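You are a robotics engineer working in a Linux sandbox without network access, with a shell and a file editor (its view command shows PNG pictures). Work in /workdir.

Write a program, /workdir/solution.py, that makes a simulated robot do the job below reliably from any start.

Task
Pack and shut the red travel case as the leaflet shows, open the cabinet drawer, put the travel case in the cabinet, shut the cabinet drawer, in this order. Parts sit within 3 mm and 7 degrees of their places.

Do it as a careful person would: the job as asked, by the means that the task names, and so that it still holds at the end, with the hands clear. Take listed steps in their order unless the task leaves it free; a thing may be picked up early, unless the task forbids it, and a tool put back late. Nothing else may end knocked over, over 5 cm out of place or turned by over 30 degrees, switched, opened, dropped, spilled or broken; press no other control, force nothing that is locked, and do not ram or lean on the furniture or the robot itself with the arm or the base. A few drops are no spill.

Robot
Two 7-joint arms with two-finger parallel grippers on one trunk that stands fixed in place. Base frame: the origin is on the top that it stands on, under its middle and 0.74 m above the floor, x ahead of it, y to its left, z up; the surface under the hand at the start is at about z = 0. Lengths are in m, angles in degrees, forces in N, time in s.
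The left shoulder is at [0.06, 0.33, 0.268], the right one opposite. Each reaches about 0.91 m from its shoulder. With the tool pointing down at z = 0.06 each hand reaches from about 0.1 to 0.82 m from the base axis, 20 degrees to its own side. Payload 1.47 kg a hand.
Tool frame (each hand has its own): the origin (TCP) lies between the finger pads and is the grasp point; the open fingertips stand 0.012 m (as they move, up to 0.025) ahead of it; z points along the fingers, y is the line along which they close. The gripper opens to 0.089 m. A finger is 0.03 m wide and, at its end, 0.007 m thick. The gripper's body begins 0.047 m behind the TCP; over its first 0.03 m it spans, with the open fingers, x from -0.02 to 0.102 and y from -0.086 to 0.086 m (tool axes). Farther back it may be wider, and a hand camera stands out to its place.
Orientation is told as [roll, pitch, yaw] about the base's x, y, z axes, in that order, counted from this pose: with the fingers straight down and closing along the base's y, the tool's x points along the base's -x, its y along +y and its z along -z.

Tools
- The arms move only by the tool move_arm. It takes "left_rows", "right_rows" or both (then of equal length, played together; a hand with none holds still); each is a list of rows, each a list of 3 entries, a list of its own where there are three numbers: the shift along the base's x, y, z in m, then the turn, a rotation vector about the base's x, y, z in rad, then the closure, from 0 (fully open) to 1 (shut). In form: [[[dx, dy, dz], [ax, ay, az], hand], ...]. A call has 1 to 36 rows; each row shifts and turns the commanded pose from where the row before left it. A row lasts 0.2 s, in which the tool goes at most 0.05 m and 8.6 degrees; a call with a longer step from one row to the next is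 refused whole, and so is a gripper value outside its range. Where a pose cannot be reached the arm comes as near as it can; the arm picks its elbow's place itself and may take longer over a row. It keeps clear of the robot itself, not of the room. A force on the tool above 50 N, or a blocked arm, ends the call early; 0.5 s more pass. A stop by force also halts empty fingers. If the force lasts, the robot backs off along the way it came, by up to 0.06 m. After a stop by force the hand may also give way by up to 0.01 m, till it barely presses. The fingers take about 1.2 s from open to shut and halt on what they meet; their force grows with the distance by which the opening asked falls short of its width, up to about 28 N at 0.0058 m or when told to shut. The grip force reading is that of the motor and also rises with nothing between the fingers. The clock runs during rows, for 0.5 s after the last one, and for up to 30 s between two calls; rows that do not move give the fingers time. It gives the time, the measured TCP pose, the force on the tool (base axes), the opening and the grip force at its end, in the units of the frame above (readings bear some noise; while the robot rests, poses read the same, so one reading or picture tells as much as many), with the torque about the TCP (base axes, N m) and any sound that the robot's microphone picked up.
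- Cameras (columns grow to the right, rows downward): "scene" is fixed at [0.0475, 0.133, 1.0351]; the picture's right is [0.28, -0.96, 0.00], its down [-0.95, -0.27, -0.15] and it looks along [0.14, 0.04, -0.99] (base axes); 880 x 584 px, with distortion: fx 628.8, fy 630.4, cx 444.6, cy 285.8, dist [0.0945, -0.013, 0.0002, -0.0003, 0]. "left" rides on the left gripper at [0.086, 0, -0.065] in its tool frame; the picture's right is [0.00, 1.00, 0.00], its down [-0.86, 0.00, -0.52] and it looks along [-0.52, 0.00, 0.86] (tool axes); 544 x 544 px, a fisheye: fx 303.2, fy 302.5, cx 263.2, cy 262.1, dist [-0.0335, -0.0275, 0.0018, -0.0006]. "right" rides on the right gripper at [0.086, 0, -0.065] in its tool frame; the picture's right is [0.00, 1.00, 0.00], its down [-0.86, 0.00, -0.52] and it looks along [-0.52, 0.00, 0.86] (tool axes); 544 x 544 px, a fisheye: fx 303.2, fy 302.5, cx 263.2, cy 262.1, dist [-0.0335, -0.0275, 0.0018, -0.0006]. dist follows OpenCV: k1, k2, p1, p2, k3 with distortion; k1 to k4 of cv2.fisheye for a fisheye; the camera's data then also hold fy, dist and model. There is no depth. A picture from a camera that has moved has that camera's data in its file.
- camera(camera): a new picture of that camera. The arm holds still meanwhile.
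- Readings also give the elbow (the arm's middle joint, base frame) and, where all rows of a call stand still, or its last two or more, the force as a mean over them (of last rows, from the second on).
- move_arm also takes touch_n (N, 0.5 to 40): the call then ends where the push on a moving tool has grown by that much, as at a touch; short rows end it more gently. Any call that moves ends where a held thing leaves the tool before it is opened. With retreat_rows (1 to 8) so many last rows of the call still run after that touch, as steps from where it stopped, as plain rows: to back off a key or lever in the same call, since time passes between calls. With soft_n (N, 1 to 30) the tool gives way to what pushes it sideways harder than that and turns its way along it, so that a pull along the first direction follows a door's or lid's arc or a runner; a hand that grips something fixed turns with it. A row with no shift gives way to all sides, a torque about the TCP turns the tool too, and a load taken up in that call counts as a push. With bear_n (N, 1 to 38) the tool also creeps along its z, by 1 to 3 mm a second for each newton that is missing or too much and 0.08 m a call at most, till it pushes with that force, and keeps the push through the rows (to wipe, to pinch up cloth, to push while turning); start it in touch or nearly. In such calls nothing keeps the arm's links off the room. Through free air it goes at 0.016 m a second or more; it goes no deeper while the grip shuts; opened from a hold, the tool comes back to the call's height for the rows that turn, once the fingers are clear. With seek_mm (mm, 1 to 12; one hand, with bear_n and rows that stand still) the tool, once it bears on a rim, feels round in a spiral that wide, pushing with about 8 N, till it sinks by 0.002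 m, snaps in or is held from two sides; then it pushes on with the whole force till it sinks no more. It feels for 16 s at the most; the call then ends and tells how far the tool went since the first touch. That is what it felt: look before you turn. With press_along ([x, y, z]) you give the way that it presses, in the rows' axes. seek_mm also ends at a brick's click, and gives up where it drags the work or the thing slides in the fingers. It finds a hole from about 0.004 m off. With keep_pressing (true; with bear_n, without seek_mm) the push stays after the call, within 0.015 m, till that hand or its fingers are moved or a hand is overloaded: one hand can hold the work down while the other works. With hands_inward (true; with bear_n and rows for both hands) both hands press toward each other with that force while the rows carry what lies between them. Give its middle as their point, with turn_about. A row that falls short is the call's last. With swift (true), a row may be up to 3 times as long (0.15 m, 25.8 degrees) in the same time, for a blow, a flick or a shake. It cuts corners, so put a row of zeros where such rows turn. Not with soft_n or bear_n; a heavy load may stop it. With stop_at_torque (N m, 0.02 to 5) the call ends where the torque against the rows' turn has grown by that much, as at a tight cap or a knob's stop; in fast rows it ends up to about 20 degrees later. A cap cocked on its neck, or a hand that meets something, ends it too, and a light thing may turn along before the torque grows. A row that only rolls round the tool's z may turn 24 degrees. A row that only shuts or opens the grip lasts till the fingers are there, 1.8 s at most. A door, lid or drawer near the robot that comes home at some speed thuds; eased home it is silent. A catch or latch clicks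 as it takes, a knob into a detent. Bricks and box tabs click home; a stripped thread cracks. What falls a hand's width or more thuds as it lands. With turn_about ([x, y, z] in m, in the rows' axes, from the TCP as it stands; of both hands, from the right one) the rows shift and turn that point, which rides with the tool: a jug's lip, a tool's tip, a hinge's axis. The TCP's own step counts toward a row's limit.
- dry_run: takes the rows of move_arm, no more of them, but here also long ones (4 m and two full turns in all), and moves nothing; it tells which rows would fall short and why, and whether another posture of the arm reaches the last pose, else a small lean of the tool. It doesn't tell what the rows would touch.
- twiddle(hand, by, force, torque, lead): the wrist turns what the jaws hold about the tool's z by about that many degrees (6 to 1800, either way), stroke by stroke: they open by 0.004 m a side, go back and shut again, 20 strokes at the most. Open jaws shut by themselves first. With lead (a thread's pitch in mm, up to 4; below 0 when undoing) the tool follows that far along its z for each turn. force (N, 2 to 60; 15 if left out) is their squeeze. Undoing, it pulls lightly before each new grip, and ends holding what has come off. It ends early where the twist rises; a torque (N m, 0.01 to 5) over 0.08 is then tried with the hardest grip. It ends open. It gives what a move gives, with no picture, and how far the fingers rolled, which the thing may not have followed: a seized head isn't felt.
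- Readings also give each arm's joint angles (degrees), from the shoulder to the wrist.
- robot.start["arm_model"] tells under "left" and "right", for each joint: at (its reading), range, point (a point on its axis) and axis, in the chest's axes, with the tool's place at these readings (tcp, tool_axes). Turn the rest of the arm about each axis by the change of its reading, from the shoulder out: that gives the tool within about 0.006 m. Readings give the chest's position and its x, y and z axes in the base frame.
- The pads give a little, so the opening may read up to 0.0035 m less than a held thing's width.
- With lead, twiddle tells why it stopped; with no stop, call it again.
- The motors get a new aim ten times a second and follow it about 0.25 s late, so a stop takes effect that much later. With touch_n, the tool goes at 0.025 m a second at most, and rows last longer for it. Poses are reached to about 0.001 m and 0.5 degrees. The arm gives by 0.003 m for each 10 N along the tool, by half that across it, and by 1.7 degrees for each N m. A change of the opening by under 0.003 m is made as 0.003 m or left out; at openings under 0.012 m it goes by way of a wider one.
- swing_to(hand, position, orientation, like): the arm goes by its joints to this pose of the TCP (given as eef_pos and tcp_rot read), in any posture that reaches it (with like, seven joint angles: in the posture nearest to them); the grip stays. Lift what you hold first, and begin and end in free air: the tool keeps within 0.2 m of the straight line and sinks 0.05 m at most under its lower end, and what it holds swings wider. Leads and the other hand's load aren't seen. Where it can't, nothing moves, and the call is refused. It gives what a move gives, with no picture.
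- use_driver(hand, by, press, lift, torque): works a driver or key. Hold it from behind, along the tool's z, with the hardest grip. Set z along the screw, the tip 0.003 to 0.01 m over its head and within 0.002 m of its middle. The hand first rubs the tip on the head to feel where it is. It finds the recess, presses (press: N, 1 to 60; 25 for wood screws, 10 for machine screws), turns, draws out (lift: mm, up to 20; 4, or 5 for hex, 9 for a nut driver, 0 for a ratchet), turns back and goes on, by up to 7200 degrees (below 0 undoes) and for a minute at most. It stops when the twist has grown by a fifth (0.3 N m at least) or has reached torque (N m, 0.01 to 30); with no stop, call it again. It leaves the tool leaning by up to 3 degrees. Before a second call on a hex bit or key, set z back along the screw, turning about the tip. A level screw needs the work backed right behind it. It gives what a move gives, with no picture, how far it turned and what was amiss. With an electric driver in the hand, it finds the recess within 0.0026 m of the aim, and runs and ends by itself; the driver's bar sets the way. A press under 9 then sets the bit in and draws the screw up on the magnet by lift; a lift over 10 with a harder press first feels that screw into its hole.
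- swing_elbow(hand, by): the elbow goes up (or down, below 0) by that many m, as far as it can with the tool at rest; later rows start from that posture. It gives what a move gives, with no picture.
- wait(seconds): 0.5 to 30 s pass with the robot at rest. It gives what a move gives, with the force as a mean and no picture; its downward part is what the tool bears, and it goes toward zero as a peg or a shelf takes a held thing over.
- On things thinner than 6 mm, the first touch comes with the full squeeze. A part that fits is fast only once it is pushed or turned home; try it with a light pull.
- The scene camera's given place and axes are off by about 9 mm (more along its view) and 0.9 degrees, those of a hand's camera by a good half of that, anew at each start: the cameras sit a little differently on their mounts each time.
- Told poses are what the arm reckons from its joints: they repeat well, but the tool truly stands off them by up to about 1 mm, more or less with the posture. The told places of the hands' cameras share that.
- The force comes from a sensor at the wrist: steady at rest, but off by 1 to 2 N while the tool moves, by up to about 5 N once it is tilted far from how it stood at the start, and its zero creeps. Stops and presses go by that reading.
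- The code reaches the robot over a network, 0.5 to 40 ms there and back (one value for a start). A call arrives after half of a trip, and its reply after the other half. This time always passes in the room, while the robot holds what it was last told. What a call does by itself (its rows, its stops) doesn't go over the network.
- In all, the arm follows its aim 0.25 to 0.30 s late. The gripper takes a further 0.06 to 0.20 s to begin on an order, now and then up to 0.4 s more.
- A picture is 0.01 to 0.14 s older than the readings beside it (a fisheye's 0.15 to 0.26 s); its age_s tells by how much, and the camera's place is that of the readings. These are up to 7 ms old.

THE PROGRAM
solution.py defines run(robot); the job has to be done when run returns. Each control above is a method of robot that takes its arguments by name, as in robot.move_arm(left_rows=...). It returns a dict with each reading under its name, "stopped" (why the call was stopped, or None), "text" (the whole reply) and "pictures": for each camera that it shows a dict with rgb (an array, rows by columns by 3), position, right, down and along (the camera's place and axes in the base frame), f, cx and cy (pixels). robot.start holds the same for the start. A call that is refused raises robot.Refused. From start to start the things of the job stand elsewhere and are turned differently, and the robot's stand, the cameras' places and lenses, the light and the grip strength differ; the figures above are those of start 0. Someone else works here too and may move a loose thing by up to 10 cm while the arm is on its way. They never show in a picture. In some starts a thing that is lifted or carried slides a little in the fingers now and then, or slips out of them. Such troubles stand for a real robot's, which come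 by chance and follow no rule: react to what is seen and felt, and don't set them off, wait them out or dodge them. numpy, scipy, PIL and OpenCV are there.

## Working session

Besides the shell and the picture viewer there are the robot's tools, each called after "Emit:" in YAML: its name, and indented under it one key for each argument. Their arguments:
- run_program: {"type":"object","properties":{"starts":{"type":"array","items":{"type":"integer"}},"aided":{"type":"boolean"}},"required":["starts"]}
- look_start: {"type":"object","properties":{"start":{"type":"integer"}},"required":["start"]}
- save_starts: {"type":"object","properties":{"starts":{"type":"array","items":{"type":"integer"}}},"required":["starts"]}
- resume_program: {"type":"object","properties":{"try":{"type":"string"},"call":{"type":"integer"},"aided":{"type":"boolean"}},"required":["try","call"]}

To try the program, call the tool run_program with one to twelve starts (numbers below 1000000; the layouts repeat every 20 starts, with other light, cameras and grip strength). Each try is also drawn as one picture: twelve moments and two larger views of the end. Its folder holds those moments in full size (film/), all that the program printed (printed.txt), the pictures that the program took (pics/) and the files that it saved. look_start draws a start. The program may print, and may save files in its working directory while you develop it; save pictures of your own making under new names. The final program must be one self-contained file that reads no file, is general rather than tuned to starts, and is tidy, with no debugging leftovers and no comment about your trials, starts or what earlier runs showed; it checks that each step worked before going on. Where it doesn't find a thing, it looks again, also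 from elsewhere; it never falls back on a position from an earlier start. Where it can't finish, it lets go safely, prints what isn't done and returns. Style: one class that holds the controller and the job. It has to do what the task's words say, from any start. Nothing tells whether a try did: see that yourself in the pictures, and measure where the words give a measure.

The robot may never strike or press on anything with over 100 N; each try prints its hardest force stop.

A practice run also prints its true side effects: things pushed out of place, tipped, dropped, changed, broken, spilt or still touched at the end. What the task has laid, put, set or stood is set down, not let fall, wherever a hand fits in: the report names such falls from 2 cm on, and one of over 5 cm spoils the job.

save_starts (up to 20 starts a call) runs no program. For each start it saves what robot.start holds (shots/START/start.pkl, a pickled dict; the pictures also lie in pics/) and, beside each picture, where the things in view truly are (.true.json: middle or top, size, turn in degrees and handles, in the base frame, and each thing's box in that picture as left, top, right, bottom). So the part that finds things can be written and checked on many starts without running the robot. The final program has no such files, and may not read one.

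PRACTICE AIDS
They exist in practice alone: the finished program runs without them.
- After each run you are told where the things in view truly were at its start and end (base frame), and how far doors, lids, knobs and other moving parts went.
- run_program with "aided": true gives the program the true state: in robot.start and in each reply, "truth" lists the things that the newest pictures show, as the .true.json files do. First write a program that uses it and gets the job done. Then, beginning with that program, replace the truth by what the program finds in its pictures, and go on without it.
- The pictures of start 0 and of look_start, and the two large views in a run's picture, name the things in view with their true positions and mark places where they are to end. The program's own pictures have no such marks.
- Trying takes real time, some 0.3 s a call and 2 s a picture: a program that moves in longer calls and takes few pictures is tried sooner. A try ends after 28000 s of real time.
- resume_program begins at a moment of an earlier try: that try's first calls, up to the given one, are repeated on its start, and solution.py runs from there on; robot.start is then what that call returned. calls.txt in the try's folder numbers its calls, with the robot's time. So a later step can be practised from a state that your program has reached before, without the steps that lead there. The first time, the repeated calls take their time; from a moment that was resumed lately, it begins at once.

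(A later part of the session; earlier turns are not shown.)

```bash
cd /workdir && sed -n 1,480p dev/e_job.py
```

```text
class Job:
    """The controller of the two arms and the steps of the job."""

    def __init__(self, robot):
        self.robot = robot
        self.readings = robot.start
        self.aim = {hand: self.pose(hand) for hand in SIDE}
        self.opening = {hand: self.gap(hand) for hand in SIDE}
        self.mount = {hand: np.zeros(6) for hand in SIDE}
        self.load = {hand: [] for hand in SIDE}  # points of what a hand holds, in its tool frame
        self.level = 0.  # the table's height as the right arm tells it
        self.things = {}  # the places of all that stands on the table
        self.homes = {}  # where things stood that had to be moved aside
        self.laid = set()  # the tools that lie in their lanes
        self.portraits = {}  # how the tools first looked on the rest
        self.lost = []  # places at which something left a hand

    # ------------------------------------------------------------------------------ controller

    def pose(self, hand):
        return np.r_[1000 * np.array(self.readings[hand + '_eef_pos']), self.readings[hand + '_tcp_rot'][::-1]]

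    def gap(self, hand):
        return 1000 * self.readings[hand + '_finger_gap']

    def rows(self, hand, poses, pace, turn_pace):
        rows, last = [], self.aim[hand]
        closure = float(np.clip(1 - self.opening[hand] / FULL_GAP, 0, 1))
        for pose in poses:
            shift, turn = pose[:3] - last[:3], Rotation.from_matrix(axes(pose) @ axes(last).T).as_rotvec()
            count = int(max(np.linalg.norm(shift) / pace, np.degrees(np.linalg.norm(turn)) / turn_pace)) + 1
            rows += [[(shift / count / 1000).tolist(), (turn / count).tolist(), closure]] * count
            last = pose
        return rows

    def move(self, hand, poses, pace=45., touch=None):
        """Go through poses at so many mm a row. With touch, stop at that force and tell whether it came."""
        poses = np.atleast_2d(poses)
        rows = self.rows(hand, poses, pace, min(pace, 8.3))
        self.aim[hand] = poses[-1]
        for first in range(0, len(rows), 36):
            limits = {'touch_n': touch} if touch else {}
            reply = self.readings = self.robot.move_arm(**{hand + '_rows': rows[first:first + 36]}, **limits)
            if reply['stopped'] or 'short by' in reply['text']:
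                self.aim[hand] = self.pose(hand)
                if touch and 'as much as was asked' in str(reply['stopped']):
                    return True
                if 'left the tool' in str(reply['stopped']):
                    self.lose(hand)
                raise Setback(f"the {hand} arm stopped: {reply['stopped'] or 'out of reach'}")
        return False

    def trim(self, hand, tolerance=.3):
        """Take out what the tool still stands off its aim."""
        goal, pose = self.aim[hand], self.pose(hand)
        if np.linalg.norm(goal[:3] - pose[:3]) > tolerance:
            self.aim[hand] = pose
            self.move(hand, goal)

    def shove(self, hand, pose):
        """Go level to a pose against friction, making up for what the arm gives, and ease off there."""
        for _ in range(3):
            self.move(hand, self.aim[hand] + (pose - self.pose(hand)) * [1, 1, 0, 0, 0, 0], 2)
        self.move(hand, np.r_[self.pose(hand)[:2], self.aim[hand][2:]], 3)

    def fingers(self, hand, gap):
        if gap != self.opening[hand]:
            self.opening[hand] = gap
            self.move(hand, self.aim[hand])
        return self.gap(hand)

    def reaches(self, hand, poses):
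        poses = poses[np.unique(np.linspace(0, len(poses) - 1, 36).round().astype(int))]
        return 'short' not in self.robot.dry_run(**{hand + '_rows': self.rows(hand, poses, np.inf, np.inf)})['text']

    def swing(self, hand, pose, joints):
        """Go to a pose by the joints, with the upper arm untwisted and the last four joints near these."""
        azimuth = bearing(hand, posture(hand, pose)[0] + SHOULDER[hand])
        self.readings = self.robot.swing_to(hand=hand, position=(pose[:3] / 1000).tolist(),
                                            orientation=pose[:2:-1].tolist(), like=[-SIDE[hand] * azimuth, 0, 0, *joints])
        self.aim[hand] = self.pose(hand)

    def swing_up(self, hand, x, y):
        """Rise above all things, and swing to look down from there with the arm in a plain posture."""
        with suppress(Setback):
            self.move(hand, raised(self.aim[hand], max(330 - self.aim[hand][2], 0)))
        pose = np.array([x, y, 330., 180, 15, 0])
        self.swing(hand, pose, [110, 0, 80, -SIDE[hand] * bearing(hand, pose)])

    def untwist(self, hand):
        """Undo the twist that the upper arm gathers as it moves, which would narrow its reach.
        The hand strays meanwhile, so it first rises, the higher the more twist there is."""
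        joints, pose = self.readings[hand + '_joint angles'], self.aim[hand]
        if abs(joints[2]) > 45 and not len(self.load[hand]):
            rise = max(60 - max(hand_clearance(pose, self.things), 20), min(4 * abs(joints[2]) - 130, 300) - pose[2], 0)
            with suppress(Setback, self.robot.Refused):
                self.move(hand, raised(pose, rise))
                self.swing(hand, self.aim[hand], joints[3:])

    def route(self, hand, goal, then=()):
        """A way to a pose over the top of things, or None unless that and the poses to follow are in reach."""
        ways, other = [], self.aim[OTHER[hand]]
        worst = max(22, 18 - room(hand, self.aim[hand], self.things, self.load[hand]))
        for way, cost in routes(hand, self.aim[hand], goal):
            apart = hands_apart(way, other) - min(hands_apart(self.aim[hand], other) - 8, 25)
            lack = np.maximum(10 - np.minimum(room(hand, way, self.things, self.load[hand]), apart), 0)
            cruise = way[way[:, 2] == way[:, 2].max()]
            if lack.max() < worst and hand_clearance(cruise, self.things, self.load[hand]).min() > 1:
                ways.append((cost + lack.max() + lack.mean(), way))
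        ways = [way for _, way in sorted(ways, key=lambda entry: entry[0])[:5]]
        low = [self.kept_low(hand, way) for way in ways[:3]]
        ways = ([*way, goal] for way in (low + ways if len(self.load[hand]) else ways + low))
        return next((way for way in ways if self.reaches(hand, np.array([*way, *then]))), None)

    def kept_low(self, hand, way):
        """A way that rises only where it has to."""
        low = raised(way, np.minimum(self.aim[hand][2] - way[:, 2], 0))
        count = np.cumprod(room(hand, low, self.things, self.load[hand]) > 4).sum()
        return [*low[:count], *way[count - 1:]] if count else way

    def travel(self, hand, goal, then=(), pace=45.):
        """Go to a pose if there is a route, and tell whether there was."""
        way = self.route(hand, goal, then)
        if way:
            self.move(hand, way, pace)
            self.trim(hand, 1.2)
        return bool(way)

    def approach(self, hand, plans, but=(), cost=0., pace=45.):
        """Of several plans (option, step, pose), go to the start of the best one and give its index."""
        self.untwist(hand)
        plans = np.array(plans, ndmin=3)
        turn = np.array([abs(winding(hand, plan[0]) - winding(hand, self.aim[hand])).max() for plan in plans])
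        margins = room(hand, plans, self.obstacles(*but)).min(1)
        order = np.argsort(cost + turn / 30 - np.minimum(margins, 15))
        for index in order[margins[order] > -12][:6]:
            if self.travel(hand, plans[index, 0], plans[index, 1:], pace):
                return index
        raise Setback(f'the {hand} arm finds no way there')

    def obstacles(self, *but):
        return {name: place for name, place in self.things.items() if name not in but}

    def park(self, hand):
        if np.linalg.norm(self.aim[hand][:3] - PARK[hand][:3]) > 20:
            self.approach(hand, PARK[hand])

    def touch_down(self, hand, pose):
        """Feel for a surface that the tool should meet at this pose; give the height at the touch."""
        if self.move(hand, raised(pose, 4), 5, touch=2) or not self.move(hand, raised(pose, -5), 1, touch=1.5):
            raise Setback('a surface is not where it seems')
        return self.pose(hand)[2]

    def grasp(self, hand, pose, gap, width, play=5.):
        """Come down on a thing with the fingers at that gap, and close them on its width."""
        self.fingers(hand, gap)
        if self.move(hand, pose, 5, touch=3) and np.linalg.norm(self.aim[hand][:3] - pose[:3]) > play:
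            raise Setback('the fingers met something on the way down')
        if not max(width - 4, .8) < self.fingers(hand, 0) < width + 2.5:
            self.release(hand, gap)
            raise Setback('the grip missed')

    def release(self, hand, gap, rise=40):
        self.load[hand] = []
        self.fingers(hand, gap)
        self.move(hand, raised(self.aim[hand], np.array([12, rise])), 12)

    def take_along(self, hand, name):
        """Count a thing to the hand that has grasped it, no longer to the table."""
        points = footprint(name, self.things[name])
        self.load[hand] = (points - self.aim[hand][:3]) @ axes(self.aim[hand])
        return self.things.pop(name)

    def lose(self, hand):
        self.load[hand] = []
        self.lost.append(by(self.aim[hand], [-30, 0, -20])[[0, 1, 3]])

    def let_go(self):
        """Draw the hands back, an empty one first, and set down what is held where it is."""
        for hand in sorted(SIDE, key=lambda hand: len(self.load[hand])):
            self.aim[hand] = self.pose(hand)
            if len(self.load[hand]):
                self.move(hand, raised(self.aim[hand], 27 - self.aim[hand][2]), 4, touch=3)
                self.lose(hand)
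            if self.aim[hand][2] < 200:
                self.fingers(hand, self.opening[hand] or self.gap(hand) + 8)
                self.move(hand, withdrawal(self.aim[hand], 45), 12)

    # --------------------------------------------------------------------------------- looking

    def picture(self, hand):
        self.readings = self.robot.wait(seconds=.6)
        picture = self.robot.camera(camera=hand)['pictures'][hand]
        return make_view(picture, self.pose(hand), self.gap(hand), self.mount[hand])

    def look(self, hand, point, span):
        """A view from straight above a point, with little turning of the hand."""
        turn, pitch = grid(range(-180, 180, 20), (18, 6, 30))
        poses = by(at([*point[:2], self.aim[hand][3]], 0, 0, point[2] + span, turn, pitch), CAMERA)
        self.approach(hand, poses[:, None], cost=abs(pitch - 18) / 4)
        return self.picture(hand)

    def locate(self, hand, name, span=160, base=0.):
        """Look closely at a thing, following it if it has been moved. Gives the last view."""
        for far in (0, 1, 0, 1, 0):
            known = self.things[name]
            view = self.look(hand, [*known[:2], base + 10], span + 150 * far)
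            place = self.recognise(view, name, known, 60 + 100 * far, base)
            if place is not None:
                self.things[name] = place
                if not far and np.linalg.norm(place[:2] - known[:2]) < 30:
                    return view
        self.survey([name])
        raise Setback(f'the {name} was not where it had been')

    def recognise(self, view, name, near, reach, base=0.):
        """The place of a thing if a view shows it within a reach of a place, else None."""
        place, score = match([view], name, near, reach, 60, base)
        if score < .3:
            return None
        if name in EDGES:
            place, _ = fit(view, name, place, not view['mount'].any()) or (None, None)
        return place

    def follow_case(self, view):
        """Update the open case's place from a view, or from a new one. Gives the view that showed it."""
        place = self.recognise(view, 'case', self.things['case'], 25)
        if place is None:
            return self.locate('right', 'case')
        self.things['case'] = place
        return view

    def survey(self, names=('case', 'rest', 'cabinet', 'leaflet')):
        """Find things from high above, from more places as long as one of them is in doubt."""
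        fresh = self.readings is self.robot.start
        views = [make_view(self.robot.start['pictures'][hand], self.aim[hand], self.gap(hand), self.mount[hand])
                 for hand in SIDE if fresh]
        found = {name: (None, .25) for name in names}
        for count, (hand, x, y) in enumerate(LOOKOUTS):
            if count > 1 or not fresh:
                self.park(OTHER[hand])
            self.swing_up(hand, x, y)
            views.append(self.picture(hand))
            for name, some in product(names, (views, views[-1:])):
                sighted = match(some, name, np.array([400., 0, -90]), (600, 350), SPREADS.get(name, 180))
                found[name] = max(found[name], sighted, key=lambda entry: entry[1])
            self.things.update({name: place for name, (place, _) in found.items() if place is not None})
            if count > 0 and min(score for _, score in found.values()) > .42:
                break
        missing = [name for name, (place, _) in found.items() if place is None]
        if missing:
            raise Setback('not to be seen: ' + ', '.join(missing))
        self.things.setdefault('drawer', self.things['cabinet'])

    def calibrate(self, hand):
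        """Find how the hand's camera truly sits, from views of the open case from all sides."""
        self.park(OTHER[hand])
        self.mount[hand][:] = 0
        self.locate(hand, 'case', 190)
        views, traces = [], []
        for twist, span, pitch, aside in ((260, 170, 18, 55), (260, 170, 18, -55), (180, 240, 18, 0),
                                          (100, 170, 18, 55), (100, 170, 18, -55), (150, 150, 0, 0)):
            point = np.r_[self.things['case'][:2], 10]
            turn, lean = grid((0, 20, -20, 45, -45), (0, 12, -12, 25, -25))
            poses = by(sighting(point, span, bearing(hand, point) - twist + turn, pitch + lean), [0, aside, 0])
            self.approach(hand, poses[:, None], cost=abs(turn) / 8 + abs(lean) / 4)
            views.append(self.picture(hand))
            found = fit(views[-1], 'case', match(views[-1:], 'case', self.things['case'], 20, 5)[0], 1)
            if not found:
                raise Setback('the case does not show clearly')
            traces.append(found[1])
        place, mount, misfit = solve(views, traces, self.things['case'], self.mount[hand], 1, .5)
        if misfit > .45:
            raise Setback('the views of the case disagree')
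        self.things['case'], self.mount[hand][:] = place, mount

    # ----------------------------------------------------------------------------- making room

    def plan_table(self):
        """Places for the case and the rest at which the hands have room, moving both little and
        not carrying the case over the tools."""
        fixed, case, rest = self.obstacles('case', 'rest'), self.things['case'], self.things['rest']
        cases = np.vstack([case, spots(range(-140, -39, 10))])
        case_worth = np.minimum(packing_room(cases, fixed), 22) - 100 * (abs(wrap(cases[:, 2] + 90)) > 51)
        case_worth += np.clip(np.max([lid_room(hand, cases, fixed) for hand in SIDE], 0), 0, 15) / 3
        case_worth -= 8 * ramp(cases[:, 1], 100, 200)
        case_worth[0] += 4
        rests = np.vstack([rest, rest + grid(range(-100, 241, 20), range(-300, 161, 20), range(-60, 61, 20)).T])
        rests = rests[(picking_room(rests, fixed) > 0) | (np.arange(len(rests)) == 0)]
        slides = sweep(rest, rests)
        dragging = np.max([room('right', rest_grip(slides, end, flip), fixed).min(1)
                           for end, flip in product((1, -1), (0, 180))], 0)
        dragging = np.minimum(dragging, clearance(footprint('rest', slides[:, 1:]), fixed).min((1, 2)) + 5)
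        dragging[0] = np.inf
        rest_worth = np.minimum(np.minimum(picking_room(rests, fixed), dragging), 22)
        rest_worth -= np.linalg.norm((rests - rest) * [1, 1, 3], axis=1) / 50
        rest_worth[0] += 8
        cases, case_worth = cases[case_worth > 0], case_worth[case_worth > 0]
        keep = np.argsort(-rest_worth)[:300]
        rests, rest_worth = rests[keep], rest_worth[keep]
        if not len(cases):
            raise Setback('there is no room to work at the case')
        apart = np.array([distance(footprint('case', cases), 'rest', place).min(-1) for place in rests])
        path = at(sweep(case, cases))
        passing = np.maximum([distance(path, 'rest', place).min(-1) for place in rests], distance(path, 'rest', rest).min(-1))
        worth = rest_worth[:, None] + case_worth + np.minimum(apart - 30, 0) + np.minimum(passing - 55, 0) / 4
        r, c = np.unravel_index(worth.argmax(), worth.shape)
        return cases[c], rests[r]

    def arrange(self):
        """Bring the case and the rest to where the two hands can work on them."""
        self.park('left')
        self.locate('right', 'rest', 230)
        case, rest = self.plan_table()
        if np.linalg.norm(rest - self.things['rest']) > 1:
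            swept = footprint('rest', sweep(self.things['rest'], rest)).reshape(-1, 3)
            if distance(swept, 'case', self.things['case']).min() < 15:
                asides = np.vstack([case, spots(case[2:])])
                free = np.min([distance(swept, 'case', asides[:, None]).min(-1) - 10,
                               room('right', hinge_grip(asides, 5, 0), self.obstacles('case')),
                               clearance(footprint('case', asides), self.obstacles('case')).min(-1)], 0)
                self.move_case(asides[np.argmax(np.minimum(free, 15) - np.linalg.norm(asides - case, axis=1) / 50)])
            self.drag_rest(rest)
        self.move_case(case)

    def move_case(self, goal):
        """Carry the open case by its hinge, beside the tools if it holds any."""
        for _ in range(3):
            self.locate('right', 'case')
            off = self.things['case'] - goal
            if np.linalg.norm(off[:2]) < 8 and abs(wrap(off[2])) < 5:
                return
            x, flip = grid((38,) if self.laid else (5, 38, -48), (0, 180))
            here, there = hinge_grip(self.things['case'], x, flip), hinge_grip(goal, x, flip)
            plans = np.stack([raised(here, 25), here], 1)
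            ending = np.minimum(room('right', there, self.obstacles('case')), 15)
            index = self.approach('right', plans, ['case'], abs(x) / 10 - ending)
            self.grasp('right', here[index], 26, 7)
            self.carry('right', 'case', goal, there[index], 15)
            self.release('right', 22)
        raise Setback('the case does not stay where it is put')

    def carry(self, hand, name, goal, pose, height):
        """Lift the grasped case, take it to a place and lower it till it stands."""
        width = self.gap(hand)
        self.take_along(hand, name)
        try:
            self.move(hand, raised(self.aim[hand], 12), 5)
            self.approach(hand, raised(pose, height), [name, 'drawer', 'cabinet'], pace=25)
            if abs(self.gap(hand) - width) > 3:
                raise Setback('the case has slipped')
            self.move(hand, raised(pose, -2), 3, touch=3)
        finally:
            self.things[name] = goal + np.r_[self.aim[hand][:2] - pose[:2], self.aim[hand][3] - pose[3]]

    def drag_rest(self, goal):
        """Slide the rest over the table by the end of its rails."""
        for _ in range(3):
            self.locate('right', 'rest', 230)
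            start = self.things['rest']
            goal = np.r_[goal[:2], start[2] + wrap(2 * (goal[2] - start[2])) / 2]
            if np.linalg.norm(start - goal) < 8:
                return
            plans = [rest_grip(sweep(start, goal), end, flip) for end, flip in product((1, -1), (0, 180))]
            plan = plans[self.approach('right', [[raised(plan[0], 30), *plan] for plan in plans], ['rest'])]
            self.grasp('right', plan[0], 62, 41)
            self.homes.setdefault('rest', start)
            self.things['rest'] = goal
            self.move('right', plan, 5, touch=12)
            self.release('right', 55)
        raise Setback('the rest does not stay where it is put')

    # --------------------------------------------------------------------------------- packing

    def feel_level(self):
        """Touch the floor of the case, to know heights as the right arm tells them."""
        self.fingers('right', 0)
        pose = at(self.things['case'], 35, -29, BASE_FLOOR + fingertip(0))
        self.approach('right', [raised(pose, 20), pose], ['case'])
        self.level = self.touch_down('right', pose) - pose[2]
        self.release('right', 30)

    def pack(self, tool):
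        """Bring a tool from the rest under its loop."""
        self.park('left')
        if tool.name not in self.laid:
            self.pick(tool)
            try:
                self.lay(tool)
            finally:
                if len(self.load['right']) and tool.name not in self.laid:
                    self.put_on_rest(tool, tool.grip[0])
        self.push_home(tool)
        self.lost.clear()

    def pick(self, tool):
        """Take a tool from its berth. One that fell is first brought back there and turned as it had
        lain: it is upside down if it looks unlike its portrait, unless its other face did more so."""
        other_face = 0
        for _ in range(8):
            view, place = self.inspect(tool)
            if place is None or abs(wrap(place[2] - self.things['rest'][2])) > 90:
                other_face = unlike = 0
                if not self.retrieve(tool, self.find(tool) if place is None else np.r_[place, RAIL_TOP, 0]):
                    continue
                place = shifted(self.things['rest'], 0, tool.berth)
                self.move('right', at(place, tool.grip[0], 0, 90))
            else:
                unlike = unlikeness(view, tool, place, self.portraits.setdefault(tool.name, portrait(view, tool, place)))
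            self.lift(tool, place)
            if self.edgewise(tool):
                self.turn_over(tool, 1)
            elif unlike > max(.1, .8 * other_face):
                self.turn_over(tool, 2)
                other_face = unlike
            else:
                return
            self.put_on_rest(tool, tool.grip[0])
        raise Setback(f'the {tool.name} does not lie as it should')

    def inspect(self, tool):
        """A view of a tool's berth, and the tool's place if it lies flat there, either way round."""
        for again in (False, True):
            if again:
                self.locate('right', 'rest', 230)
            berth = shifted(self.things['rest'], 0, tool.berth)
            self.approach('right', at(berth, tool.grip[0], 0, 90))
            self.fingers('right', tool.width + 14)
            view = self.picture('right')
            (ahead, score), (behind, rival) = (match([view], tool.name, berth + [0, 0, turn], (10, 8), 10, RAIL_TOP)
                                               for turn in (0, 180))
            if max(score, rival) > .43:
                return view, behind if rival > score and self.lost else ahead
        return view, None

    def lift(self, tool, place):
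        """Feel for the rails beside a tool in its berth, and take it by its rear end."""
        (grip_x, grip_z), gap = tool.grip, tool.width + 14
        self.fingers('right', gap)
        pose = at(place, 28, 0, RAIL_TOP + fingertip(gap))
        self.move('right', raised(pose, 12), 15)
        rail = self.touch_down('right', pose)
        self.move('right', [raised(self.aim['right'], 1), at(place, grip_x, 0, rail + max(grip_z, 1)),
                            at(place, grip_x, 0, rail + grip_z)], 8)
        self.pinch(tool, grip_x, self.pose('right')[2] - rail + fingertip(gap))

    def pinch(self, tool, x, depth):
        """Close on a tool whose underside is that far ahead of the TCP, and raise it."""
        if not .5 < self.fingers('right', 0) < tool.width + 2.5:
            raise Setback(f'the grip missed the {tool.name}')
        self.load['right'] = [[x + side * tool.length / 2, 0, depth] for side in (1, -1)]
        self.move('right', raised(self.aim['right'], 20), 6)

    def edgewise(self, tool):
        return self.gap('right') < (tool.width + tool.height) / 2

    def surroundings(self, tool):
        """The loops and the other tools, as boxes."""
        case, boxes = self.things['case'], []
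        for other in TOOLS:
            packed = other.name in self.laid
            place = shifted(case, LOOP_X, other.lane) if packed else shifted(self.things['rest'], -1, other.berth)
            x, y, low = other.length / 2 + 3, other.width / 2 + 2.5, other.floor if packed else RAIL_TOP
            boxes += [(place, -x, x, -y, y, low, low + other.height)] * (other is not tool)
        return boxes + [(case, -28, -15.5, -54, 54, 5, 11)]

    def find(self, tool):
        """Look for a stray tool: where something left a hand, round its berth and round the case."""
        self.locate('right', 'case')
        self.fingers('right', 0)
        case, rest, known = self.things['case'], self.things['rest'], self.surroundings(tool)

        def seek(centre, span, reach):
            views = [oddities(self.look('right', [*shifted(centre + [0, 0, turn], span / 4)[:2], 0], span), case, rest, known)
                     for turn in (0, 120, 240)]
            return find_stray(views, tool, centre, reach, relief(case, rest) + known, self.obstacles('case', 'rest'))

        finds = []
        for centre in [*self.lost[-1:], shifted(rest, 0, tool.berth), case, shifted(rest, -90), shifted(rest, 110)]:
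```

```bash
cd /workdir && sed -n 481,1000p dev/e_job.py
```

```text
            with suppress(Setback):
                finds.append(seek(centre, 190, 100))
                if finds[-1][1] > .3:
                    break
        lie, score = max(finds, key=lambda entry: entry[1], default=(None, 0))
        if score < .1:
            raise Setback(f'the {tool.name} is not to be seen')
        return seek(lie[:3], 140, 10)[0]

    def retrieve(self, tool, lie):
        """Lay a stray tool in its berth, and tell whether it lies there on its edge. One that may
        not come to be level in the hand is laid on the bare table instead, to be taken anew."""
        boxes = relief(self.things['case'], self.things['rest']) + self.surroundings(tool)
        poses, x, gap, above = map(np.array, zip(*stray_grips(tool, lie, boxes)))
        poses, flip = raised(poses, self.level), (poses[:, 3] - lie[2]).round()
        berths = at(self.things['rest'], x, tool.berth, 45, flip)
        cost = (3 * np.clip(above, -1, 6) ** 2 * np.sign(above) + abs(x - 5) / 3 - gap / 2 + abs(poses[:, 4]) / 2
                - np.minimum(room('right', berths, self.obstacles('rest')), 15))
        index = self.approach('right', np.stack([raised(poses, 25), poses], 1), ['case', 'rest'], cost)
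        pose, x, flip = poses[index], x[index], flip[index]
        self.fingers('right', gap[index])
        self.trim('right')
        self.move('right', raised(pose, -1.5), 1.5, touch=2)
        self.lost.append(lie[:3])
        self.pinch(tool, -x if flip else x, self.pose('right')[2] - self.level - lie[3])
        if lie[4] or pose[4] or lie[3] not in (0, RAIL_TOP):
            return self.put_on_table(x, flip)
        edgewise = self.edgewise(tool)
        self.put_on_rest(tool, x, flip)
        return edgewise

    def put_on_table(self, x, flip):
        """Lay the tool that is held at that x on a free spot nearby."""
        places = spots((-60, -90, -120))
        poses = at(places, x, 0, fingertip(0) + self.level, flip)
        free = np.minimum(clearance(footprint('shut case', places), self.things).min(-1), room('right', poses, self.things))
        cost = np.linalg.norm(places[:, :2] - self.aim['right'][:2], axis=1) / 20 - np.minimum(free, 25)
        index = self.approach('right', np.stack([raised(poses, 30), poses], 1), cost=cost, pace=30)
        self.move('right', poses[index], 2, touch=6)
        self.release('right', self.gap('right') + 14)
        self.lost.append(places[index])

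    def turn_over(self, tool, quarters):
        """Turn the held tool about its length: the left hand takes it end on and spins it between
        the right hand's open fingers, a quarter turn at a time."""
        ends = np.array(self.load['right'])
        point = max(tool.grip[0] - 6, 21), 0, ends[0, 2] - (tool.width if self.edgewise(tool) else tool.height) / 2
        holds = grid(range(240, 361, 40), range(-160, 41, 40), (120, 170), (-75, -90, -105), [45], [0]).T
        takes = np.array([spindle(hold, point) for hold in holds])
        margins = np.minimum(room('left', takes, self.things).min(1), room('right', holds, self.things))
        index = self.approach('right', holds[:, None], cost=holds[:, 2] / 5 - np.minimum(margins, 55), pace=30)
        before, take, spun = takes[index]
        self.fingers('left', 24)
        self.approach('left', takes[index])
        self.move('left', take, 10)
        self.trim('left')
        ends[:, 2] = PINCH + tool.height / 2
        for _ in range(quarters):
            self.take_over('left', ends)
            self.move('left', spun)
            self.move('right', by(holds[index], [0, 0, PINCH - point[2]]))
            self.take_over('right', ends)
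            self.move('left', take)
        self.move('left', before, 15)
        self.park('left')

    def take_over(self, hand, load):
        if self.fingers(hand, 0) < .5:
            raise Setback(f'the {hand} hand missed the tool')
        self.load = {hand: load, OTHER[hand]: []}
        self.fingers(OTHER[hand], 24)

    def put_on_rest(self, tool, x, flip=0):
        """Lay the tool that is held at that x in its berth."""
        pose = at(self.things['rest'], x, tool.berth, RAIL_TOP + self.level + self.load['right'][0][2], flip)
        self.approach('right', [raised(pose, 20), pose], ['rest'], pace=30)
        self.move('right', raised(pose, -1), 3, touch=2)
        self.release('right', self.gap('right') + 12)

    def tip_in_hand(self, view, tool):
        """The underside of the held tool's tip, in the tool frame."""
        pose, depth = self.pose('right'), self.load['right'][0][2]
        held = np.r_[pose[:2], pose[3]]
        place, score = match([on_red(view)], tool.name, shifted(held, -tool.grip[0]), (8, 2), 0, pose[2] - depth)
        if score < .25 or self.gap('right') < max(tool.width - 4, .8):
            raise Setback(f'the {tool.name} is not in the hand as it should be')
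        x, y = local(held, shifted(place, -tool.length / 2))
        return np.array([-x, y, depth])

    def lay(self, tool):
        """Slide the tip of the held tool into its loop and let it lie on the case's floor."""
        self.approach('right', at(self.things['case'], 68, -28.8, 64), pace=35)
        view = self.picture('right')
        tip = self.tip_in_hand(view, tool)
        if self.follow_case(view) is not view:
            self.approach('right', at(self.things['case'], 68, -28.8, 64), pace=35)
        floor = tool.floor + self.level
        depth, first, last, skew = tool.feed

        def tip_at(inside, z, pitch=first, yaw=.7 * skew):
            return by(at(self.things['case'], LOOP_MOUTH - inside, tool.lane, z, yaw, pitch), tip)

        self.move('right', tip_at(-3, floor + 4), 10)
        self.trim('right')
        self.move('right', tip_at(-3, floor - 1), 1, touch=1.5)
        self.laid.add(tool.name)
        if self.move('right', [tip_at(min(depth, 14), floor - .5), tip_at(depth, floor - .3, last, skew)], 2, touch=5):
            self.move('right', raised(self.aim['right'], .5))
        self.release('right', max(12, tool.width + 3.5))

    def lie_of(self, view, tool):
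        """The place of a tool in or near its lane, in the case's frame."""
        case = self.things['case']
        lining = at(case, *grid(np.linspace(-66, 66, 5), np.sign(tool.lane) * np.array([4, 53.5]), [RIM]))
        loop = at(case, *grid((-27.5, -16), (tool.lane - 9, tool.lane + 9), (tool.floor, tool.floor + tool.height + 2)))
        view = masked(on_red(view), covered(view, lining[:, :3]) * (1 - covered(view, loop[:, :3])))
        place, score = match([view], tool.name, shifted(case, 0, tool.lane), (34, 5), 10, tool.floor)
        if score < .2:
            self.laid.remove(tool.name)
            raise Setback(f'the {tool.name} is not in its lane')
        return np.r_[local(case, place), wrap(place[2] - case[2])]

    def push_home(self, tool):
        """Push a laid tool through its loop till it is seen to be in its place. The pushes aim
        a little short, since a tool is hard to bring back."""
        goal, before = LOOP_X + tool.heel[0], np.inf
        for count in range(8):
            view = self.follow_case(self.look('right', at(self.things['case'], -5, tool.lane, 10)[:3], 150))
            lie = self.lie_of(view, tool)
            left = lie[0] - LOOP_X
            if left < 1.1 + .15 * count and np.hypot(left, lie[1] - tool.lane) < 2.2 + .05 * count and abs(lie[2]) < 5.5:
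                return
            if abs(left) < 6 and (count and left < 0 or abs(before - left) < 2):
                goal -= left - .7
            before = left
            if left < 0 or lie[0] + tool.heel[0] > 58:
                self.drag(tool, lie, 1.5 - left if left < 0 else -15)
            else:
                self.push(tool, lie, goal)
        raise Setback(f'the {tool.name} does not go into its place')

    @contextmanager
    def case_held(self, forward):
        """Have the left hand bear on the case: on its front rims against a forward push, else
        on the floor behind them, between the lanes."""
        over = holder(self.things['case'], -72 if forward else -49.5, 25)
        away = by(over, [0, 0, 45])
        self.fingers('left', 58 if forward else 34)
        self.approach('left', [away, over], ['case'])
        self.move('left', over, 15)
        if not self.move('left', raised(over, -17), 1.5, touch=3):
            raise Setback('the left hand missed the case')
        self.move('left', raised(self.aim['left'], -3))
        yield
        self.move('left', [over, away], 12)
        self.park('left')

    def push(self, tool, lie, goal):
        """Push a tool's rear end to a goal with the back of a finger, steering it onto the middle
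        of its lane. A rear end close to the wall is started with the other finger outside the wall."""
        heel_x, heel_y, _ = shifted(lie, tool.heel[0])
        gap, goal = (0, goal) if heel_x < 50 else (24, 42)
        start = heel_x + min(((53.4 if gap == 0 else 60.4) - heel_x) / 2, 5)
        steer = np.clip(1.45 * (tool.lane - heel_y), -9, 9)
        y = np.sign(tool.lane) * np.clip(abs(tool.lane) - 4, 21 + abs(steer) / 2, 36 - abs(steer) / 2)
        z = tool.floor + tool.heel[1] + self.level + fingertip(gap)
        xs = np.array([start, start, heel_x, (heel_x + 3 * goal) / 4, goal]) + FINGER + gap / 2
        plans = np.array([at(self.things['case'], xs, y + steer * np.array([-.5, -.5, -.5, .5, .5]),
                             z + np.array([15, 0, 0, 0, 0]), yaw) for yaw in (-90, 90)])
        plan = plans[self.approach('right', plans, ['case'])]
        ahead = unit(plan[2] - plan[1])
        self.fingers('right', gap)
        with self.case_held(True):
            case, _ = fit(self.picture('right'), 'case', self.things['case']) or (self.things['case'], None)
            plan[:, :2] += (shifted(case, heel_x, y) - shifted(self.things['case'], heel_x, y))[:2]
            self.things['case'] = case
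            self.move('right', plan[0], 5)
            self.trim('right')
            for _ in range(4):
                if not self.move('right', plan[1], 2, touch=2):
                    break
                plan[2:, 2] = self.aim['right'][2] + .4
                if plan[2, 2] < z + tool.height + .5:
                    break
                plan[1] += 1.2 * ahead
                plan[2:, 2] = z
                self.move('right', [raised(self.aim['right'], 2), raised(plan[1], 11)], 4)
            self.move('right', plan[2:], 2, touch=8)
            back = self.aim['right'] - 2 * ahead
            self.move('right', [back, raised(back, 25)], 12)

    def drag(self, tool, lie, way):
        """Slide a tool along its lane with an edge of the fingertips pressed on its back."""
        x, y, _ = shifted(lie, min(tool.heel[0] - 5, 55 - lie[0]))
        z = tool.floor + tool.height + self.level
        turn, lean = grid((0, 20, -20, 35, -35), (25, 15))[..., None]
        plans = by(at(self.things['case'], x + np.array([0, 0, way]), y, z + np.array([15, 0, 0]), 180 + turn, -lean),
                   [14, 0, fingertip(0)])
        plan = plans[self.approach('right', plans, ['case'], (abs(turn) / 5 - lean / 2)[:, 0])]
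        self.fingers('right', 0)
        with self.case_held(way < 0):
            self.trim('right')
            plan[1:, 2] = self.touch_down('right', plan[1]) - 5
            self.move('right', plan[1], 2)
            self.shove('right', plan[2])
            self.move('right', raised(self.aim['right'], np.array([6, 25])), 8)

    # --------------------------------------------------------------------------------- the lid

    def shut_case(self):
        """Swing the lid over and press it home, till the case is seen and felt to be shut."""
        hand = 'right'
        for _ in range(4):
            seen = self.sight_case(hand)
            if seen == 'case':
                hand = self.make_room_for_lid()
                self.raise_lid(hand)
            elif seen and self.press_lid(hand):
                return
            self.lower_lid(hand)
        raise Setback('the lid does not shut')

    def sight_case(self, hand):
        """Look at the case and keep it under the name of the state that it is seen in. Gives that
        name, or None if it looks neither open nor shut, as when its lid stands."""
        self.park(OTHER[hand])
        state = 'case' if 'case' in self.things else 'shut case'
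        hinge = shifted(self.things[state], 0, HALF * (state == 'shut case'))
        for span, reach in ((220, 60), (340, 170)):
            view = self.look(hand, at(hinge, 0, -15, 10)[:3], span)
            for name, place in (('case', hinge), ('shut case', shifted(hinge, 0, -HALF))):
                place = self.recognise(view, name, place, reach)
                if place is not None:
                    self.things = {**self.obstacles('case', 'shut case'), name: place}
                    return name
        if state == 'case':
            raise Setback('the case is not to be seen')

    def make_room_for_lid(self):
        """Move the case if no hand has room to swing its lid. Gives the hand that is to do it."""
        others, case = self.obstacles('case'), self.things['case']
        cases = np.vstack([case, spots(range(-180, 180, 15))])
        margins = np.array([lid_room(hand, cases, others) for hand in SIDE])
        free = np.minimum(clearance(footprint('case', cases), others).min(-1) - 10,
                          np.max([room('right', hinge_grip(cases, 38, flip), others) for flip in (0, 180)], 0))
        effort = np.linalg.norm(cases[:, :2] - case[:2], axis=1) + abs(wrap(cases[:, 2] - case[2]))
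        worth = np.minimum(np.minimum(margins, free), 22) - effort / 30
        worth[:, 0] = margins[:, 0] + 18
        for side, index in zip(*np.unravel_index(np.argsort(-worth, None)[:8], worth.shape)):
            hand = list(SIDE)[side]
            self.park(OTHER[hand])
            if any(self.route(hand, arc[0], arc) for arc in lid_arcs(cases[index], 6)
                   if room(hand, arc, others).min() > 0):
                if index:
                    self.park('left')
                    self.move_case(cases[index])
                return hand
        raise Setback('there is no room to swing the lid')

    def raise_lid(self, hand):
        """Pinch the lid's end wall and swing it up till it stands."""
        self.park(OTHER[hand])
        self.locate(hand, 'case')
        case = self.things['case']
        arcs = lid_arcs(case, 6)
        arc = arcs[self.approach(hand, arcs, ['case'])]
        self.grasp(hand, arc[1], 13, 2.5, .5)
        self.things = {**self.obstacles('case'), 'shut case': shifted(case, 0, -HALF)}
        self.move(hand, arc[2:-2], 5, touch=10)
        self.fingers(hand, 13)
        self.move(hand, withdrawal(self.aim[hand], 18), 12)

    def lower_lid(self, hand):
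        """With a finger on either side of the standing lid's edge, tip it over and ease it down."""
        hinge = shifted(self.things['shut case'], 0, HALF)
        starts = at(hinge, 35, -3, 62, np.array([0, 180]))
        flip = 180 * self.approach(hand, np.stack([raised(starts, 50), starts], 1), ['shut case'])
        self.fingers(hand, 80)
        if self.move(hand, starts[flip // 180], 6, touch=3):
            raise Setback('the fingers met the lid on the way down')
        self.fingers(hand, 45)
        for ajar in (78, 66, 54, 44, 36, 30, 25, 21):
            pose, self.opening[hand] = astride(hinge, ajar, flip)
            self.move(hand, pose, 4)
        aside = raised(self.aim[hand], 0)
        aside[:2] = shifted(np.r_[aside[:2], hinge[2]], 0, -5)[:2]
        self.move(hand, [aside, raised(aside, 50)], 4)

    def press_lid(self, hand):
        """Press on the lid near its clasp, and tell whether it lies as low as a shut lid does."""
        self.fingers(hand, 0)
        poses = at(self.things['shut case'], 0, -8, SHUT_HEIGHT + fingertip(0), np.arange(0, 360, 90))
        pose = poses[self.approach(hand, np.stack([raised(poses, 60), poses], 1), ['shut case'])]
        shut = not self.move(hand, raised(pose, 4), 5, touch=3) and self.move(hand, raised(pose, -5), 1.5, touch=3)
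        if shut:
            self.move(hand, raised(self.aim[hand], -3), 1.5)
        self.move(hand, raised(pose, 60), 15)
        return shut

    # ----------------------------------------------------------------------------- the cabinet

    def out(self):
        return -local(self.things['cabinet'], self.things['drawer'])[1]

    def read_drawer(self, hand):
        """Look where the cabinet stands and how far its drawer is out."""
        self.park(OTHER[hand])
        for span, reach in ((290, 30), (350, 120), (250, 120)):
            view = self.look(hand, at(self.things['cabinet'], 0, -85 - self.out() / 2, 44)[:3], span)
            cabinet = self.recognise(view, 'cabinet' if self.out() > 30 else 'shut cabinet', self.things['cabinet'], reach)
            if cabinet is not None:
                for part, y, out, play, least in (('drawer', -88, 78, 62, .45), ('knob', -109.5, 8, 10, .22)):
                    place, score = match([view], part, shifted(cabinet, 0, y - out), (0, play), 0)
                    if score > least:
                        out = np.clip(y - local(cabinet, place)[1], 0, DRAWER_TRAVEL)
                        self.things.update(cabinet=cabinet, drawer=shifted(cabinet, 0, -out))
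                        return
        raise Setback('the drawer is not to be seen')

    def nudge_cabinet(self):
        """If the robot is in the drawer's way, slide the cabinet back a little by the shut drawer's knob."""
        for _ in range(2):
            cabinet = self.things['cabinet']
            moved = np.linalg.norm((cabinet - self.homes.setdefault('cabinet', cabinet))[:2])
            behind = clearance(footprint('cabinet', cabinet), self.obstacles('cabinet', 'drawer'), ()).min()
            way = min(DRAWER_TRAVEL + 2 - drawer_limit(cabinet), 41 - moved, behind - 5)
            if way > 3:
                self.read_drawer(self.stroke(0, way))

    def clear_drawers_way(self):
        """Have the shut case lie clear of the drawer, where a hand that reaches into it can take it."""
        self.read_drawer('left')
        self.nudge_cabinet()
        cabinet = self.things['cabinet']
        out = min(drawer_limit(cabinet), DRAWER_TRAVEL)
        others = {**self.obstacles('shut case'), 'drawer': shifted(cabinet, 0, -out)}
        places = np.vstack([self.things['shut case'], spots(range(-90, 90, 30))])
        reaching = [np.minimum(body_room(hand, places, 0, others),
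                               body_room(hand, berth_in_drawer(cabinet, out), DRAWER_FLOOR, {})) for hand in SIDE]
        free = np.minimum(np.max(reaching, 0), clearance(footprint('shut case', places), others).min(-1) - 15)
        if free[0] < 8:
            now = self.obstacles('shut case')
            carrying = np.array([body_room(hand, places, 0, now) for hand in SIDE])
            carrying = np.minimum(carrying, carrying[:, :1])
            best = np.argmax(np.minimum(np.minimum(free, carrying.max(0)), 20)
                             - np.linalg.norm(places[:, :2] - places[0, :2], axis=1) / 40)
            hand = list(SIDE)[carrying[:, best].argmax()]
            self.put(hand, self.sight_shut_case(hand), places[best], 0, 15)
            self.sight_shut_case(hand)

    def slide_drawer(self, opening):
        """Pull the drawer out as far as it comes, or push it home; with a new grip where room ends."""
        hand, before = 'left', -np.inf
        for _ in range(5):
            self.read_drawer(hand)
            goal = min(drawer_limit(self.things['cabinet']), DRAWER_TRAVEL) if opening else 0
            at_stop = abs(self.out() - before) < 2 and (self.out() > 100 if opening else self.out() < 5)
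            if abs(self.out() - goal) < 2.5 or at_stop:
                return
            before, hand = self.out(), self.stroke(goal)
        raise Setback('the drawer does not go all the way')

    def stroke(self, goal, beyond=0.):
        """Slide the drawer toward a goal with one grip, and the cabinet so far beyond. Gives the hand."""
        cabinet, start = self.things['cabinet'], self.out()
        inward = at(cabinet, 0, 1) - at(cabinet)
        for hand, poses, gap, width, out in drawer_strokes(cabinet, start, goal, self.obstacles('drawer'))[:30]:
            self.park(OTHER[hand])
            self.untwist(hand)
            if self.travel(hand, withdrawal(poses[0], 45)[0], [*poses, *withdrawal(poses[-1] + beyond * inward, 45)]):
                self.grasp(hand, poses[0], gap, width)
                end = self.aim[hand] + (start - out) * inward
                self.things.update(cabinet=shifted(cabinet, 0, beyond), drawer=shifted(cabinet, 0, beyond - out))
                if beyond:
                    self.shove(hand, end + beyond * inward)
                elif not self.move(hand, end - np.clip(start - out, -6, 6) * inward, 5, touch=7):
                    self.move(hand, end + {0: 4, DRAWER_TRAVEL: -2}.get(out, 0) * inward, 1, touch=4)
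                self.fingers(hand, gap)
                self.move(hand, withdrawal(self.aim[hand], 45), 15)
                return hand
        raise Setback('no hand reaches the drawer')

    def sight_shut_case(self, hand):
        """Look at the shut case and give the height of its underside; after a fall, feel for that."""
        self.park(OTHER[hand])
        base = DRAWER_FLOOR * (distance(at(self.things['shut case']), 'drawer', self.things['drawer']) < 0)
        self.locate(hand, 'shut case', 200, base)
        if self.lost:
            self.fingers(hand, 0)
            poses = at(self.things['shut case'], 0, 0, 105 + fingertip(0), np.arange(0, 360, 45))
            self.move(hand, raised(poses[self.approach(hand, poses[:, None])], -82), 3, touch=2)
            base = max(self.pose(hand)[2] - fingertip(0) - SHUT_HEIGHT, 0)
            self.move(hand, raised(self.aim[hand], 60), 15)
            self.locate(hand, 'shut case', 200, base)
        return base

    def put(self, hand, base, goal, floor, height):
        """Take the shut case across its width, and set it down on a floor from that height."""
        flip, turn, pitch = grid((0, 180), (0, 180), BODY_PITCHES)
        here, there = body_grip(self.things['shut case'], base, flip, pitch), body_grip(goal, floor, flip + turn, pitch)
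        ending = np.minimum(room(hand, there, {} if floor else self.obstacles('shut case')), 25)
        swing = np.array([abs(winding(hand, a) - winding(hand, b))[0] for a, b in zip(here, there)])
        above, gap, but = (35, 75, ['shut case']) if base < 5 else (60, 66, ['shut case', 'drawer'])
        index = self.approach(hand, np.stack([raised(here, above), here], 1), but, pitch / 10 + swing / 30 - ending)
        self.grasp(hand, here[index], gap, 56)
        self.lost.clear()
        self.carry(hand, 'shut case', goal + [0, 0, turn[index]], there[index], height)
        self.release(hand, 63, height + 30)

    def stow_case(self):
        """Set the shut case down in the open drawer, and see that it lies there."""
        berth = berth_in_drawer(self.things['cabinet'], self.out())
        margins = {hand: min(body_room(hand, self.things['shut case'], 0, self.obstacles('shut case')),
                             body_room(hand, berth, DRAWER_FLOOR, {})) for hand in SIDE}
        hand = max(margins, key=margins.get)
        self.read_drawer(hand)
        for _ in range(3):
            base = self.sight_shut_case(hand)
            x, y = local(self.things['drawer'], footprint('shut case', self.things['shut case']))
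            if abs(base - DRAWER_FLOOR) < 6 and abs(x).max() < 110 and y.min() > -80:
                del self.things['shut case']
                return
            self.put(hand, base, berth_in_drawer(self.things['cabinet'], self.out()), DRAWER_FLOOR, 53)
        raise Setback('the case does not lie in the drawer')

    # --------------------------------------------------------------------------------- the job

    def tidy_up(self):
        """Slide the rest back to where it stood, and take the hands away."""
        self.park('left')
        if 'rest' in self.homes:
            self.drag_rest(self.homes['rest'])
        self.park('right')

    def steps(self):
        return [('find the things', self.survey),
                ("calibrate the right hand's camera", partial(self.calibrate, 'right')),
                ('make room to work', self.arrange),
                ('feel the height of the case', self.feel_level),
                ("calibrate the left hand's camera", partial(self.calibrate, 'left')),
                *[(f'pack the {tool.name}', partial(self.pack, tool)) for tool in TOOLS],
                ('shut the case', self.shut_case),
                ("clear the drawer's way", self.clear_drawers_way),
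                ('open the drawer', partial(self.slide_drawer, True)),
                ('put the case in the drawer', self.stow_case),
                ('shut the drawer', partial(self.slide_drawer, False)),
                ('tidy up', self.tidy_up)]

    def run(self):
        steps = self.steps()
        for index, (name, step) in enumerate(steps):
            for attempt in range(6):
                try:
                    step()
                    break
                except (Setback, self.robot.Refused, LookupError, ValueError) as setback:
                    print(f'{name}: {setback}')
                    with suppress(Setback, self.robot.Refused):
                        self.let_go()
                        for hand in SIDE if attempt % 2 else ():
                            self.swing_up(hand, 370, 330 * SIDE[hand])
            else:
                print('Not done: ' + ', '.join(name for name, _ in steps[index:]))
                return
        print('Done.')


def run(robot):
    Job(robot).run()
```

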